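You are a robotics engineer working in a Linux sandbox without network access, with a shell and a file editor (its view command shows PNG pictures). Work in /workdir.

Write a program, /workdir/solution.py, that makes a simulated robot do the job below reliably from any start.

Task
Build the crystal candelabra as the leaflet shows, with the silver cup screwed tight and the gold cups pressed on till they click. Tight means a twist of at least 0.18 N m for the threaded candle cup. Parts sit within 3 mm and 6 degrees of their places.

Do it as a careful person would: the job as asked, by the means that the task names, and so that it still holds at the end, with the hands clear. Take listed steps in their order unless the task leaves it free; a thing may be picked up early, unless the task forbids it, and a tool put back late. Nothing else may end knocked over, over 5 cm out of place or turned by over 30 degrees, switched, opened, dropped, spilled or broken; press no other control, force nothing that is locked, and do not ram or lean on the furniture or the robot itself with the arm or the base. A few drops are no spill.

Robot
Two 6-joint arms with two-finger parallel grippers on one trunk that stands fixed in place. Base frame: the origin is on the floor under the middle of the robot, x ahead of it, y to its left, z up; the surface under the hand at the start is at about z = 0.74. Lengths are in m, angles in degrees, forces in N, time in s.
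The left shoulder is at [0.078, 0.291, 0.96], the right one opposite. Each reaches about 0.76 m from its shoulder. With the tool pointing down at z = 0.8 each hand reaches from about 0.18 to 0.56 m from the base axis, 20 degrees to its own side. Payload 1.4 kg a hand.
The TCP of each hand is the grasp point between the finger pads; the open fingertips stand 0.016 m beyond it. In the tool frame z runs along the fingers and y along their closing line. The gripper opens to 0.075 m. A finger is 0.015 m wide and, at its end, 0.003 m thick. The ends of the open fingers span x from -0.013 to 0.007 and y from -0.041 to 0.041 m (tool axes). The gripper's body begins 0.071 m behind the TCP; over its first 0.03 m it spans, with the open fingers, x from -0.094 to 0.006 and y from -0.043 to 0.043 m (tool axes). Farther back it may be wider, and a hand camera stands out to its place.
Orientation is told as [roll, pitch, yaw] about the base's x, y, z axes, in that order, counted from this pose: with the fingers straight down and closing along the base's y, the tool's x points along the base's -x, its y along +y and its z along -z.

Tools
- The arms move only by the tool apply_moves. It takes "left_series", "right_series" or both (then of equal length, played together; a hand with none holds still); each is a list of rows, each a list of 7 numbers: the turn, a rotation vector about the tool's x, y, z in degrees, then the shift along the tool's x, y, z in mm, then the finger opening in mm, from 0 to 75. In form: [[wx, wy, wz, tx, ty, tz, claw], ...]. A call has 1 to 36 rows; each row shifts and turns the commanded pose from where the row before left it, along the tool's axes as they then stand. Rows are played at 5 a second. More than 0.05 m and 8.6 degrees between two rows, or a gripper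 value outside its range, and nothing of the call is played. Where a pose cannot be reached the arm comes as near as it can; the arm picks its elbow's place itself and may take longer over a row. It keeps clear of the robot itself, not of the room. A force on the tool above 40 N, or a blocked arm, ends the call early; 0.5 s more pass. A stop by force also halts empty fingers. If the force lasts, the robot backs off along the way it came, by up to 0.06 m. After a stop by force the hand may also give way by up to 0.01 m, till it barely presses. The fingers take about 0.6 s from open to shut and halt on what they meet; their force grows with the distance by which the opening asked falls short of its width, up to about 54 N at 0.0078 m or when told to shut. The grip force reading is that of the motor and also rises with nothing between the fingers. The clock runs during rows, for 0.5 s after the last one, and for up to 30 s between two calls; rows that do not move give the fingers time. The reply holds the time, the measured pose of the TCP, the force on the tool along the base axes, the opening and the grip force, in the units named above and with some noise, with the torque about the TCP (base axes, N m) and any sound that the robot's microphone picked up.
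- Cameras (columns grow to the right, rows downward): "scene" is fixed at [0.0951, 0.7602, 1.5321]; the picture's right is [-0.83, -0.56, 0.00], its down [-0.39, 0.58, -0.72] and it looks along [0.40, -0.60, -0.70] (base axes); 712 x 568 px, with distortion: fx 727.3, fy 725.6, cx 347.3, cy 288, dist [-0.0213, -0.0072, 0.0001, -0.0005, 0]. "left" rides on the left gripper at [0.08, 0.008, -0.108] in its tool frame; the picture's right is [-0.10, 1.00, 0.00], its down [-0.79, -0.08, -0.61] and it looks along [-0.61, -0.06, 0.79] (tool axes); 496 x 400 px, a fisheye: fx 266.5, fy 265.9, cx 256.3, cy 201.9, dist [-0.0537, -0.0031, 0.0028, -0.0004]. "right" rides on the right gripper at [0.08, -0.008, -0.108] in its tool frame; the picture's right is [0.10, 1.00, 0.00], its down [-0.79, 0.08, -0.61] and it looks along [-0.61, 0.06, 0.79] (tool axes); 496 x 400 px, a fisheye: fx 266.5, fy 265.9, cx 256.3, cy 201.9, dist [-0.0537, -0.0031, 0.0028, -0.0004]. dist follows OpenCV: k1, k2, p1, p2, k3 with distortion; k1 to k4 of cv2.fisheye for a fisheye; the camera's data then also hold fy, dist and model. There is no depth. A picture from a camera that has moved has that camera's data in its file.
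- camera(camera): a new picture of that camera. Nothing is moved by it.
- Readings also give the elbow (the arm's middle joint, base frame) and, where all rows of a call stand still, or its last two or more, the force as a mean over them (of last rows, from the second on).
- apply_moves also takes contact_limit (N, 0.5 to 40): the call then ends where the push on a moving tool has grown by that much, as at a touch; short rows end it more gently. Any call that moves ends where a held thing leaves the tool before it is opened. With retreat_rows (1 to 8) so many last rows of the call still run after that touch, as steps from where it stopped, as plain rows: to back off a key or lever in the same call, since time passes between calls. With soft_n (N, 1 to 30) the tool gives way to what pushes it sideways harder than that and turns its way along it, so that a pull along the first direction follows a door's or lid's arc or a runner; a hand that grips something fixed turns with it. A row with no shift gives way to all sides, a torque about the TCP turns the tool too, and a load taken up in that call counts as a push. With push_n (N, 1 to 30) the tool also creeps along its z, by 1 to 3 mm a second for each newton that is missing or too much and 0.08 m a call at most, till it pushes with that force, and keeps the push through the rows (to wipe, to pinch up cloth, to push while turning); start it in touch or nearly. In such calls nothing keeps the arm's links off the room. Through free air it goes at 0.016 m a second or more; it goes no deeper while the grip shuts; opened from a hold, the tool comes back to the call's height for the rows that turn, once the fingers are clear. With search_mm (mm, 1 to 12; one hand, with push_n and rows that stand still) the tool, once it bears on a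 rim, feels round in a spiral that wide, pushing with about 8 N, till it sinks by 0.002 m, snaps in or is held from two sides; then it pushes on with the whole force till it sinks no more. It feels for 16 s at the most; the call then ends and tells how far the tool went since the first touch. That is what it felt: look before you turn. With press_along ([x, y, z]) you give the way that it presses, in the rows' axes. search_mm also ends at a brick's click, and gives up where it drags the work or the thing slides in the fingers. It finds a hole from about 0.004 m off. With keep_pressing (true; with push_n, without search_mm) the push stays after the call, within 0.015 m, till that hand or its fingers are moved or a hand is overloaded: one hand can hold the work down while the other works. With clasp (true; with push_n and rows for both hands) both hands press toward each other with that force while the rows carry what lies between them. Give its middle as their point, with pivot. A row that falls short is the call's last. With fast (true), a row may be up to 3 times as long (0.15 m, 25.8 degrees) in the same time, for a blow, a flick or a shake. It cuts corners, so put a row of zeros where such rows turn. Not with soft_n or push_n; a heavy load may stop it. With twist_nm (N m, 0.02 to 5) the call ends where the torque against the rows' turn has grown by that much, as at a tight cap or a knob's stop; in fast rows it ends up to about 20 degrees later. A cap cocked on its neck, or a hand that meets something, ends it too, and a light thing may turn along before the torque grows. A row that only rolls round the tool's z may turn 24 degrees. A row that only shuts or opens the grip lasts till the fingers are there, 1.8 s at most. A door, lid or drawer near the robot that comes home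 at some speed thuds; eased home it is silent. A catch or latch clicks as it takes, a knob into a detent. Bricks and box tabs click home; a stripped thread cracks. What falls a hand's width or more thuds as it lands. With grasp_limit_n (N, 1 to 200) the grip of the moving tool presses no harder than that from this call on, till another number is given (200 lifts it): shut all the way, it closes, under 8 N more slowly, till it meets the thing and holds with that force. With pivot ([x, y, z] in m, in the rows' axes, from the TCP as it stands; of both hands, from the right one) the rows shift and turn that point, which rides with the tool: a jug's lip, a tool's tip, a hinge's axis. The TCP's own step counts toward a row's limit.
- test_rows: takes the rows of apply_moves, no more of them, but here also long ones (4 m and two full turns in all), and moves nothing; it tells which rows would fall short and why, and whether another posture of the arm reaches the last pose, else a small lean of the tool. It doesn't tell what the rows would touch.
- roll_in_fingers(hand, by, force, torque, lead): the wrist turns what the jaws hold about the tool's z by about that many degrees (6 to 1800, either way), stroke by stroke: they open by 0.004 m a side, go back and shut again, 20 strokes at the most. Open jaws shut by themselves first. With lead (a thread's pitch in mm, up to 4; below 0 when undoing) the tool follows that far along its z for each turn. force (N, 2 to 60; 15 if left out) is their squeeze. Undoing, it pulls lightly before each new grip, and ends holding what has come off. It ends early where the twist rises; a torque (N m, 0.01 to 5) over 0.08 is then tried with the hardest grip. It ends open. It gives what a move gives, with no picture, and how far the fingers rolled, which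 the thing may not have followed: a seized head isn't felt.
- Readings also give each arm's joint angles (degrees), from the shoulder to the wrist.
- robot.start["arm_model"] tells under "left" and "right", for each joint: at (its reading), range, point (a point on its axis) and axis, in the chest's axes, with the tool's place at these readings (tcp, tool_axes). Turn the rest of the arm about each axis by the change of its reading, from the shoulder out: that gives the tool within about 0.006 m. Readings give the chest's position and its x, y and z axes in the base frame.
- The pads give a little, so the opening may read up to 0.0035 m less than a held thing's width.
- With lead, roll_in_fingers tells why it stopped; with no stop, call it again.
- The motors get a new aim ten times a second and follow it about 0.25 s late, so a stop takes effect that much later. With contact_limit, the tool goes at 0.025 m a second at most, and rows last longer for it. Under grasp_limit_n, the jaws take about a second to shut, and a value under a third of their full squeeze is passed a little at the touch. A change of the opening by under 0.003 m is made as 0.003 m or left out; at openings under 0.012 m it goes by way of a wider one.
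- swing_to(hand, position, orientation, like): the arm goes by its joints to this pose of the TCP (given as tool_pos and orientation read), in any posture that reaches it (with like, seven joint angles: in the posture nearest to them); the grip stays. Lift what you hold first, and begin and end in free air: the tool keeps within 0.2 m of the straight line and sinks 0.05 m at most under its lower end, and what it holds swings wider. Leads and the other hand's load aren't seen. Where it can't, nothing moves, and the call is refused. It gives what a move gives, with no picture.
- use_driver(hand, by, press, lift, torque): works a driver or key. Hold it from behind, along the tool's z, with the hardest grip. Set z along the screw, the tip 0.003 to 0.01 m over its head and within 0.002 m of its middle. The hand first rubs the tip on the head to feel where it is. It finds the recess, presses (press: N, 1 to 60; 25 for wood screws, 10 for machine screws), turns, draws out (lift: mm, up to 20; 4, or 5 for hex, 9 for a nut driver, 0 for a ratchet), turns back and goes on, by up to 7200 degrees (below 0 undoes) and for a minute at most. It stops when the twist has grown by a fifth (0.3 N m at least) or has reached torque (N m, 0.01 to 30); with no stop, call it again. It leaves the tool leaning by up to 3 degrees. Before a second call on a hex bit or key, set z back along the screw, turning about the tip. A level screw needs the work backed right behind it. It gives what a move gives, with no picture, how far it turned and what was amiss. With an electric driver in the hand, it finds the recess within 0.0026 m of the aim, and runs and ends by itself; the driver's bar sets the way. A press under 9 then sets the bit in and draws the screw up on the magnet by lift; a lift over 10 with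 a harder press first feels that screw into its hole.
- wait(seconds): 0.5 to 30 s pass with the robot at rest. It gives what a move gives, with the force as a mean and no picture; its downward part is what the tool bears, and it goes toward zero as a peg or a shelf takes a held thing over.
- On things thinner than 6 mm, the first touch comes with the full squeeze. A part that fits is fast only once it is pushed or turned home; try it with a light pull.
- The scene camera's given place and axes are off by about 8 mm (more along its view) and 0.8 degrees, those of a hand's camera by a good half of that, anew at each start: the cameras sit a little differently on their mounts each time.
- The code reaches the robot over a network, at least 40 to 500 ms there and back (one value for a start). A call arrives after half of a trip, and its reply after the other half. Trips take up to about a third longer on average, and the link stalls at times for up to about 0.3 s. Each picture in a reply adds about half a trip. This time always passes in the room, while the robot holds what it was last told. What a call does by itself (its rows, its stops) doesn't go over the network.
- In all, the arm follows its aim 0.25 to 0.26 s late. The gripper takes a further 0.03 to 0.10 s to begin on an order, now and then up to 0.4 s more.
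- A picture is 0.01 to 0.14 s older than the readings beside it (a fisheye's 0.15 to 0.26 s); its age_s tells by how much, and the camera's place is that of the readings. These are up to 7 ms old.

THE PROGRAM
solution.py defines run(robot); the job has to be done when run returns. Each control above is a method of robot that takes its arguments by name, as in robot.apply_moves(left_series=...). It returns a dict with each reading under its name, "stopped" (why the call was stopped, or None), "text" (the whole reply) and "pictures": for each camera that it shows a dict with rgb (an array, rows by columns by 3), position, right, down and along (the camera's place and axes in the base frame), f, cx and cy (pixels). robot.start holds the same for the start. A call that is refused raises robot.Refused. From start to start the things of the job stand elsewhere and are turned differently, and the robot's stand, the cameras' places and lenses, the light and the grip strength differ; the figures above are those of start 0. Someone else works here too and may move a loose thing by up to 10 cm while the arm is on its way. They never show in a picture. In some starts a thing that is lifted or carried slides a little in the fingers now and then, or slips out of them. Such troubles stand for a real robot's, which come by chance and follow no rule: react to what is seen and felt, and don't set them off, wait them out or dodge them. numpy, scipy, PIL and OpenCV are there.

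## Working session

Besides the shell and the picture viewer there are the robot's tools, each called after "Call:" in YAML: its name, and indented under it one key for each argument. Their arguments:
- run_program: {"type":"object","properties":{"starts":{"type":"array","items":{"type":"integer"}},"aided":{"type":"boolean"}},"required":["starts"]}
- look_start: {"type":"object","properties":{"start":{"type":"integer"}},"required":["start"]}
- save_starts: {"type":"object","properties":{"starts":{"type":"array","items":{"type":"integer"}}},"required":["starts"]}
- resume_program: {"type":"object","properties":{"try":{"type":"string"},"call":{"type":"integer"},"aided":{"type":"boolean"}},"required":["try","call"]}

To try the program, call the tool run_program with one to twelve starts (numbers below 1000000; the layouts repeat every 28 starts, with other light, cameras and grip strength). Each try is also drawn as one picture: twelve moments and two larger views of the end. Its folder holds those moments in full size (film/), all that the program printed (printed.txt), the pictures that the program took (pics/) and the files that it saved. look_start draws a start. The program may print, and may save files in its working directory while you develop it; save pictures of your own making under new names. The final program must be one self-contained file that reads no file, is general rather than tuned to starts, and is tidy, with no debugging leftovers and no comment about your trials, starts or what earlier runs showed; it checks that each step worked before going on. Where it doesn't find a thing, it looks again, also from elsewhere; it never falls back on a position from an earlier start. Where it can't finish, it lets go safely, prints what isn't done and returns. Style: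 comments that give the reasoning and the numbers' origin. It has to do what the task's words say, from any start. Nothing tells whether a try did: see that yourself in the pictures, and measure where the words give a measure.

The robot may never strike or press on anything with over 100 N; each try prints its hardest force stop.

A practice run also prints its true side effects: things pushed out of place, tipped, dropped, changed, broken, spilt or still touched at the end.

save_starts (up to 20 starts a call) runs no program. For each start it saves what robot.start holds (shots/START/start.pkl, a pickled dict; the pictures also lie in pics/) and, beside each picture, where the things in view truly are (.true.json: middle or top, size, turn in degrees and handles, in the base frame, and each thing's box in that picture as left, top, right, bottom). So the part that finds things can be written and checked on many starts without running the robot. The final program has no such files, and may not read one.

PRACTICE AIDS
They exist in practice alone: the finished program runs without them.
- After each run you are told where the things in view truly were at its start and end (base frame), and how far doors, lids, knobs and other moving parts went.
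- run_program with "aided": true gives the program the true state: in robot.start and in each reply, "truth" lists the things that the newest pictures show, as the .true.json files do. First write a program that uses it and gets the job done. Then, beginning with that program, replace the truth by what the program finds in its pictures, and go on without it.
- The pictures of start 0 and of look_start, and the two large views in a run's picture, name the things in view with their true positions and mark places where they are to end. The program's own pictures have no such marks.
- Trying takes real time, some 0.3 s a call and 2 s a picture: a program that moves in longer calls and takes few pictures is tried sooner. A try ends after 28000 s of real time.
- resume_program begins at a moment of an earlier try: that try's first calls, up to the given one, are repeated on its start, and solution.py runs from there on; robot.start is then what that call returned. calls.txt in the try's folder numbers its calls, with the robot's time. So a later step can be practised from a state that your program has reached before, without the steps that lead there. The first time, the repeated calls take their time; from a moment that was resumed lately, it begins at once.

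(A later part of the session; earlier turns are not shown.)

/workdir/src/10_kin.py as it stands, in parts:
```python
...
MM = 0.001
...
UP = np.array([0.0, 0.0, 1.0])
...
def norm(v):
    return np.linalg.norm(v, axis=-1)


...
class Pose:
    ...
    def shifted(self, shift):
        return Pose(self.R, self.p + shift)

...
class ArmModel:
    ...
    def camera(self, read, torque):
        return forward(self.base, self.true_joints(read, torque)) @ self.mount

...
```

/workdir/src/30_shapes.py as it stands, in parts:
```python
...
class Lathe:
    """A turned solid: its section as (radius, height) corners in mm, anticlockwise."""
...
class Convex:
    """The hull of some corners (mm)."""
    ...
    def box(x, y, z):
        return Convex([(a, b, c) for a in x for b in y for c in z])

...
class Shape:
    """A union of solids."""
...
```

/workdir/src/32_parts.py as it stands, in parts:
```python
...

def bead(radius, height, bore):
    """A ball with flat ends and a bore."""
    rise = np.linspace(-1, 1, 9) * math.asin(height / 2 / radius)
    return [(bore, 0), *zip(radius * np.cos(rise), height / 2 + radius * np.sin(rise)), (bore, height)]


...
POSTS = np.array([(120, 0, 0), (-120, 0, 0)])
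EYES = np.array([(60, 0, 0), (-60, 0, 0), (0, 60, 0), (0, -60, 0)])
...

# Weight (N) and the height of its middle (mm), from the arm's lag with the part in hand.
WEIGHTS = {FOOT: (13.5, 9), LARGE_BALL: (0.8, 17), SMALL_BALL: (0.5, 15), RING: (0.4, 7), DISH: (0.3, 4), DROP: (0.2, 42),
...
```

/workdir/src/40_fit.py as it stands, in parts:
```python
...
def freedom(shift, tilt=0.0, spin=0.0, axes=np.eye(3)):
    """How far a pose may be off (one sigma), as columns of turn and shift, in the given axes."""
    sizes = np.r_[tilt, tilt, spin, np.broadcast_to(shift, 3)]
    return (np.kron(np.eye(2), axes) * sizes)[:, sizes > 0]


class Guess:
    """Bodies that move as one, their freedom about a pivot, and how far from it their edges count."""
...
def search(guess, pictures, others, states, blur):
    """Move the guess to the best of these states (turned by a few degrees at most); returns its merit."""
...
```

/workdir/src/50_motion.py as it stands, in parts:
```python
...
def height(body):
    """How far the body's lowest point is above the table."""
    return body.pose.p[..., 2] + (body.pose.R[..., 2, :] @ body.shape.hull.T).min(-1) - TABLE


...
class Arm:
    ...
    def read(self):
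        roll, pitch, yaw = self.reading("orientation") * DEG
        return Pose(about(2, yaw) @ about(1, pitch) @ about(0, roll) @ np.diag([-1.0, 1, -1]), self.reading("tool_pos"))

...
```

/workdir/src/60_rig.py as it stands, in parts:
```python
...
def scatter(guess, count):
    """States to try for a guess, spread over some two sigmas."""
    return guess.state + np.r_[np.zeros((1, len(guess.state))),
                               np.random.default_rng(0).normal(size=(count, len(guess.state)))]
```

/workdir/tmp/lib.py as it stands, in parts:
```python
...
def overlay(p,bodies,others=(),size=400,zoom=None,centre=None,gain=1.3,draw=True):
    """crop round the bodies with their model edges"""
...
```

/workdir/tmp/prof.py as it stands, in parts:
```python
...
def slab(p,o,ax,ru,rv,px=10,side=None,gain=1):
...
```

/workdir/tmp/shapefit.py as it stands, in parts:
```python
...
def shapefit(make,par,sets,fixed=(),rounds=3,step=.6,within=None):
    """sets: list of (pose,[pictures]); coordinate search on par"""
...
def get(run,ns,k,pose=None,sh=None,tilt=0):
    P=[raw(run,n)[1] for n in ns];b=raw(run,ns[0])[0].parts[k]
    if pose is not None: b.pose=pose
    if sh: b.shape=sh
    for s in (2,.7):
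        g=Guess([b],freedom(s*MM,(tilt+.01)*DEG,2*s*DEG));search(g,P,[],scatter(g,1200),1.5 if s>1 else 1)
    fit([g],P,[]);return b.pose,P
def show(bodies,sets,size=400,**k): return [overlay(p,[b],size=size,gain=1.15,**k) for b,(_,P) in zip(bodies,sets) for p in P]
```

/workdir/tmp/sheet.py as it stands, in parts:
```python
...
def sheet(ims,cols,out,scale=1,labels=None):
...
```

View /workdir/tmp/a.png

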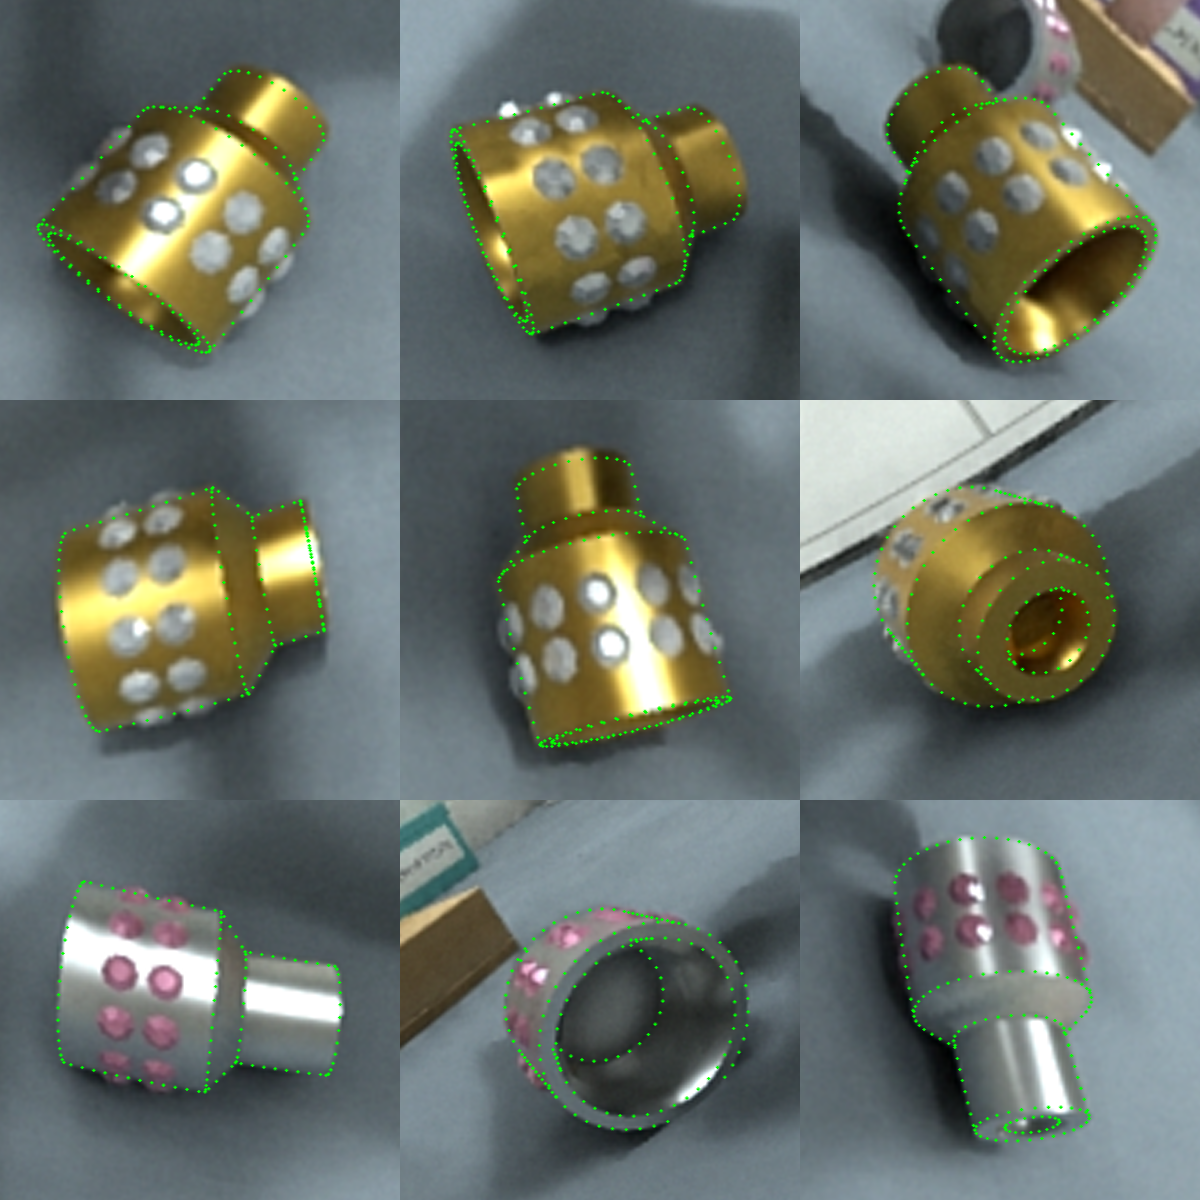

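```bash
cd /workdir && sed -i 's/def candle(r0,r1,z1,r2,z2,r3,z3): .*/def candle(r0,r1,z1,r2,z2,r3,z3): return Shape("c",[Lathe([(0,0),(r0,0),(r1,z1),(r2,z2+.01),(1.51,z2),(abs(r3)+.1,z3),(0,106)])],6)/' tmp/t.py && rm tmp/a.png && python3 tmp/t.py | tail -1
```

```text
{'r0': 10.3, 'r1': 10.0, 'z1': 84.33, 'r2': 10.0, 'z2': 89.0, 'r3': 4.17, 'z3': 95.67} 0.56
```

View /workdir/tmp/a.png

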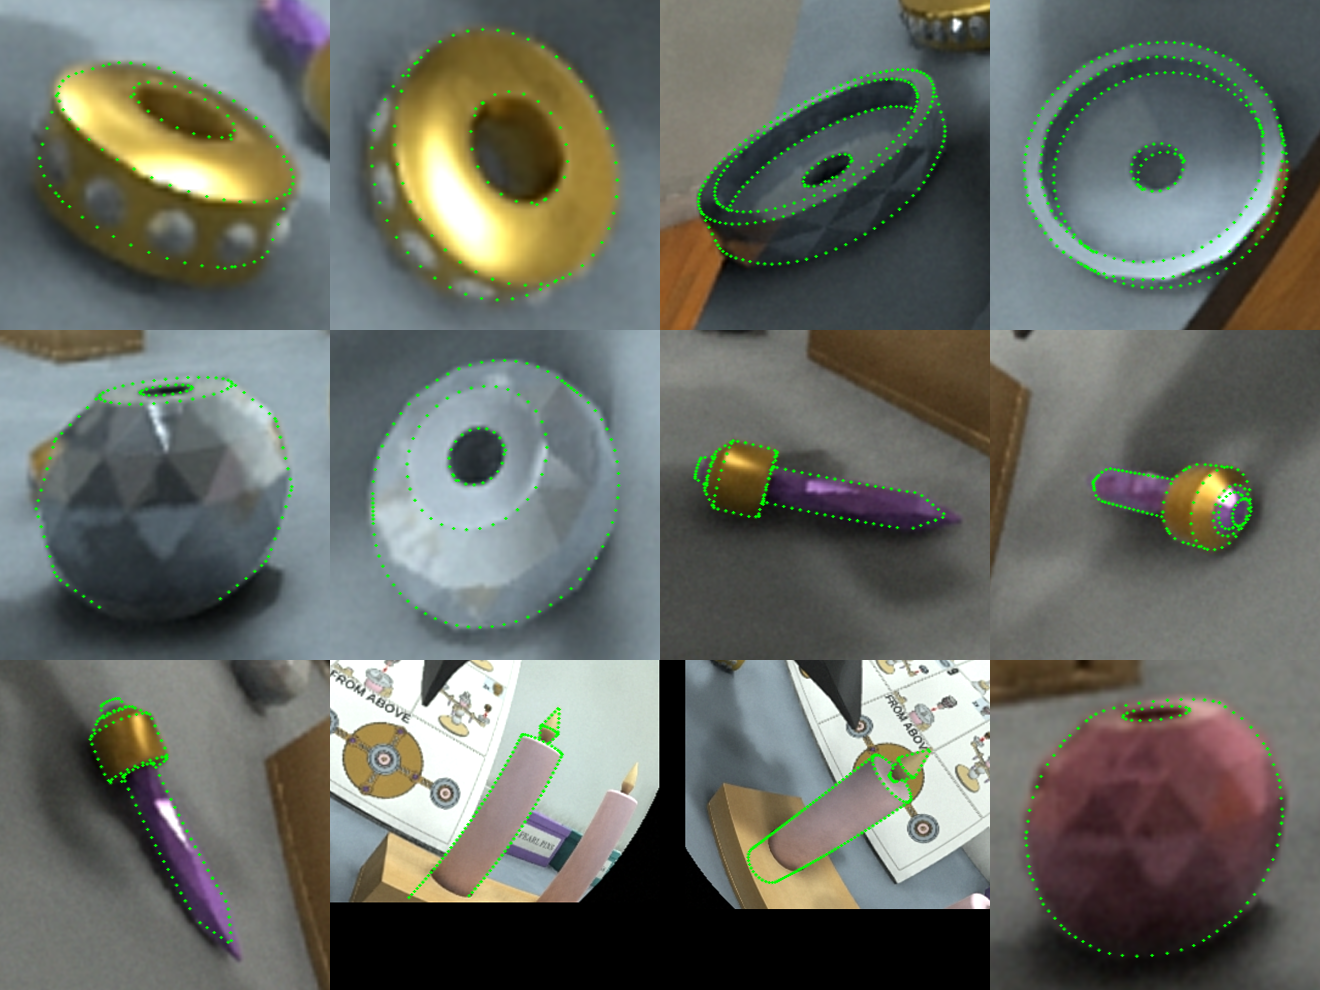

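```bash
cd /workdir && cat > tmp/t.py <<'EOF'
from shapefit import *
ims=[]
def drop(z0,z1,r1,r2,z2,r3,z3,r4,z4,r5): return Shape('c',[Lathe([(0,z0),(r1,z1),(r2,z2),(r3,z2),(r4,z3),(r4,z4),(r5,59),(3.5,59),(2.5,61.5),(0,61.5)])],6)
par=dict(z0=0,z1=12,r1=4.2,r2=4.2,z2=46,r3=7.5,z3=47,r4=8,z4=56,r5=5.01)
r,p=raw('013',51);b=r.parts[12];sets=[get('013',(51,54,57),12,pose=b.pose.shifted(-b.pose.axis*3*MM),sh=drop(**par),tilt=1)];B=shapefit(drop,par,sets,rounds=4);ims+=show(B,sets,400)
print(B[0].pose.axis,height(B[0]))
def arm(r0,z1,r2,z2,z3,r4,z4,z5,rp,z6,r7,w,h,re,ri,rh,hh,rb):
    POST=[(0,0),(r0,0),(r0,z1),(r2,z2),(r2,z3+.01),(r4,z4),(r4,z5+.01),(rp,z5+.01),(rp,z6),(r7,42),(0,42)]
    return Shape("cross arm", [Lathe([(rb, 0), (rh, 0), (rh, hh), (rb, hh)]), *[Lathe(POST, at) for at in POSTS],*[Lathe([(ri, 0), (re, 0), (re, h), (ri, h)], at) for at in EYES],
    *[Convex.box((s * a, s * b), (-w, w), (0, h)) for s in (1, -1) for a, b in ((11, 53), (67, 110))],*[Convex.box((-w, w), (s * 11, s * 53), (0, h)) for s in (1, -1)]],12)
par=dict(r0=13,z1=10,r2=6.5,z2=15,z3=20,r4=13,z4=25,z5=27,rp=3.7,z6=39,r7=2.01,w=5.5,h=10,re=10.5,ri=6,rh=14,hh=12,rb=5)
sets=[get('013',(39,42,45,48),4)];B=shapefit(arm,par,sets,rounds=2);b=B[0]
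for p,c in zip(sets[0][1],((120,0,22),(120,0,22),(0,0,6),(0,30,6))):
    c=b.pose@(np.array(c)*MM);ims.append(overlay(p,[b],size=400,centre=c,zoom=(32 if p.n<48 else 50)*MM*266/norm(c-p.camera.p)))
r,p=raw('013',33);ims.append(slab(p,r.parts[0].pose.p,UP,(-16,17),(142,175),px=12))
r,p=raw('013',30);ims.append(overlay(p,[r.parts[0]],size=400,centre=r.parts[0].pose.p,zoom=160))
sheet(ims,3,'tmp/a.png')
EOF
rm tmp/a.png; time python3 tmp/t.py | tail -4
```

```text
{'z0': -1.95, 'z1': 11.7, 'r1': 4.2, 'r2': 3.9, 'z2': 45.8, 'r3': 8.1, 'z3': 45.8, 'r4': 7.85, 'z4': 55.8, 'r5': 4.71} 0.45
[-0.82  0.56  0.1 ] -0.0025646830199084203
{'r0': 13.0, 'z1': 10.0, 'r2': 7.1, 'z2': 15.0, 'z3': 19.4, 'r4': 11.8, 'z4': 25.0, 'z5': 27.6, 'rp': 3.7, 'z6': 39.0, 'r7': 2.01, 'w': 5.5, 'h': 10.0, 're': 10.5, 'ri': 6.0, 'rh': 14.0, 'hh': 12.0, 'rb': 3.8} 0.41
{'r0': 12.7, 'z1': 9.7, 'r2': 7.4, 'z2': 14.7, 'z3': 19.1, 'r4': 12.1, 'z4': 25.3, 'z5': 27.9, 'rp': 4.0, 'z6': 39.3, 'r7': 2.31, 'w': 5.2, 'h': 10.0, 're': 10.5, 'ri': 6.3, 'rh': 14.0, 'hh': 12.0, 'rb': 3.2} 0.46
real	0m25.955s
user	0m26.059s
sys	0m0.112s
```

View /workdir/tmp/a.png

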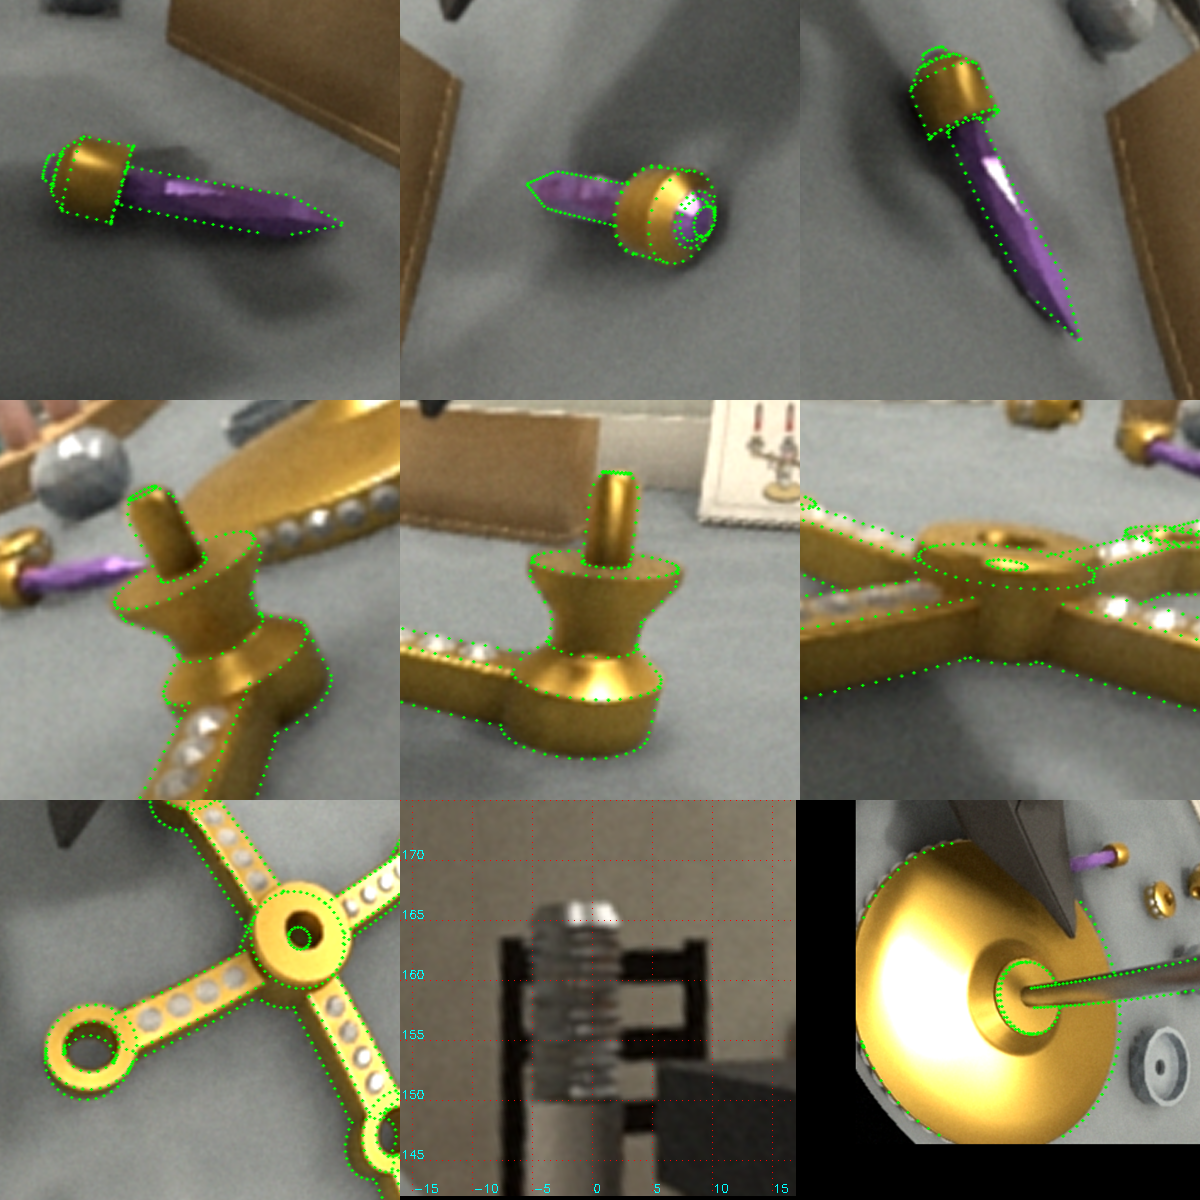

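```bash
cd /workdir && python3 - <<'EOF'
import re
s=open('src/32_parts.py').read()
a=s.index('def bead'),s.index('# Weight (N)')
new='''def bead(radius, height):
    """A faceted ball with flat ends and a bore."""
    end, belt = (0.52 * radius, 0), (0.87 * radius, 0.2 * height)
    half = [(4.4, 0), end, belt]
    return Lathe(half + [(radius, height / 2)] + [(r, height - z) for r, z in half[::-1]])


def cup(stem, bore):
    """A candle cup on a stem of this length."""
    return Lathe([(bore, 0), (9, 0), (9, stem), (14.5, stem + 5), (14.5, stem + 27), (12.5, stem + 27), (11, stem + 22),
                  (11, stem + 8), (0, stem + 8), (0, stem + 6), (3.8, stem + 6), (3.8, 1.5)])


FOOT = Shape("foot", [Lathe([(0, 0), (66, 0), (66, 8), (60, 11), (21, 17), (13, 24), (0, 24)]),
                      Lathe([(0, 20), (3.6, 20), (3.6, 168.3), (2.4, 170), (0, 170)])], 4)
LARGE_BALL = Shape("large ball", [bead(21, 34)])
SMALL_BALL = Shape("small ball", [bead(18, 30)])
RING = Shape("spacer ring", [Lathe([(5.7, 0), (10, 0), (14, 2.7), (14, 11.3), (10, 14), (5.7, 14), (4.4, 12), (4.4, 2)])])
DISH = Shape("drip dish", [Lathe([(5.5, 0), (24.5, 0), (27, 3), (27, 12), (23.5, 12), (23.5, 4), (5.5, 4)])])
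DROP = Shape("drop", [Lathe([(0, 0), (4.2, 13), (4, 47), (8, 47), (8, 57), (5, 60), (3.5, 60), (2.5, 62.5), (0, 62.5)])], 2)
GOLD_CUP = Shape("gold cup", [cup(8, 5.3)])
SILVER_CUP = Shape("silver cup", [cup(14, 4.4)])
CANDLE = Shape("candle", [Lathe([(0, 0), (10.2, 0), (10.2, 89), (1.5, 89), (4, 95), (0, 106)])])
POST = [(0, 0), (12.8, 0), (12.8, 10), (7.3, 15), (7.3, 19), (12, 25), (12, 28), (3.9, 28), (3.9, 39.5), (2.3, 42), (0, 42)]
POSTS = np.array([(120, 0, 0), (-120, 0, 0)])
EYES = np.array([(60, 0, 0), (-60, 0, 0), (0, 60, 0), (0, -60, 0)])
CROSS_ARM = Shape("cross arm", [
    Lathe([(4.4, 0), (14, 0), (14, 16), (4.4, 16)]), *[Lathe(POST, at) for at in POSTS],
    *[Lathe([(6.2, 0), (10.5, 0), (10.5, 10), (6.2, 10)], at) for at in EYES],
    *[Convex.box((s * a, s * b), (-5.3, 5.3), (0, 10)) for s in (1, -1) for a, b in ((11, 53), (67, 110))],
    *[Convex.box((-5.3, 5.3), (s * 11, s * 53), (0, 10)) for s in (1, -1)]])

'''
open('src/32_parts.py','w').write(s[:a[0]]+new+s[a[1]:])
EOF
cat > tmp/t.py <<'EOF'
from shapefit import *
def arm(hh,rb,rh):
    return Shape("cross arm", [Lathe([(rb, 0), (rh, 0), (rh, hh), (rb, hh)])]+CROSS_ARM.solids[1:],12)
sets=[get('013',(39,42,45,48),4)];B=shapefit(arm,dict(hh=16,rb=4.4,rh=14),sets,rounds=2);print(B[0].pose.p)
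def foot(r0,z0,r1,z1,r2,z2,r3,z3,H): return Shape("foot", [Lathe([(0, 0), (r0, 0), (r0, z0), (r1, z1), (r2, z2), (r3, z3), (0, z3)]),Lathe([(0, 20), (3.6, 20), (3.6, H-1.7), (2.4, H), (0, H)])], 12)
P=[raw('013',n)[1] for n in (30,33,36,39,63,66)]+[raw('011',n)[1] for n in (26,27,29)]+[raw('012',n)[1] for n in (29,38)];b=raw('013',30)[0].parts[0];b.pose=b.pose.shifted(-UP*2*MM)
g=Guess([b],freedom(1.5*MM));search(g,P,[],scatter(g,500),1)
sets=[(b.pose,P)];B=shapefit(foot,dict(r0=66,z0=8,r1=60,z1=11,r2=21,z2=17,r3=13,z3=24,H=170),sets,rounds=4);print(B[0].pose.p,B[0].pose.axis)
b=B[0];sheet([overlay(p,[b],size=400,centre=b.pose.p+UP*.015,zoom=min(170,80*MM*266/norm(b.pose.p-p.camera.p))) for p in (P[0],P[6],P[7],P[8],P[3],P[4])],3,'tmp/a.png')
EOF
rm tmp/a.png; time python3 tmp/t.py
```

```text
{'hh': 16.0, 'rb': 5.6, 'rh': 14.0} 0.51
{'hh': 16.0, 'rb': 5.6, 'rh': 14.0} 0.52
[0.38 0.28 0.74]
{'r0': 66.0, 'z0': 8.0, 'r1': 61.2, 'z1': 11.0, 'r2': 19.8, 'z2': 17.0, 'r3': 13.6, 'z3': 24.0, 'H': 168.8} 0.45
{'r0': 66.0, 'z0': 8.0, 'r1': 61.5, 'z1': 11.0, 'r2': 20.1, 'z2': 17.0, 'r3': 13.9, 'z3': 24.0, 'H': 168.2} 0.49
{'r0': 66.0, 'z0': 8.0, 'r1': 61.5, 'z1': 11.0, 'r2': 19.9, 'z2': 17.4, 'r3': 14.3, 'z3': 24.0, 'H': 168.6} 0.5
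{'r0': 66.0, 'z0': 8.0, 'r1': 61.5, 'z1': 11.0, 'r2': 20.05, 'z2': 17.4, 'r3': 14.15, 'z3': 24.15, 'H': 168.3} 0.51
[0.35 0.03 0.74] [-0.01  0.    1.  ]
real	0m14.458s
user	0m15.154s
sys	0m0.168s
```

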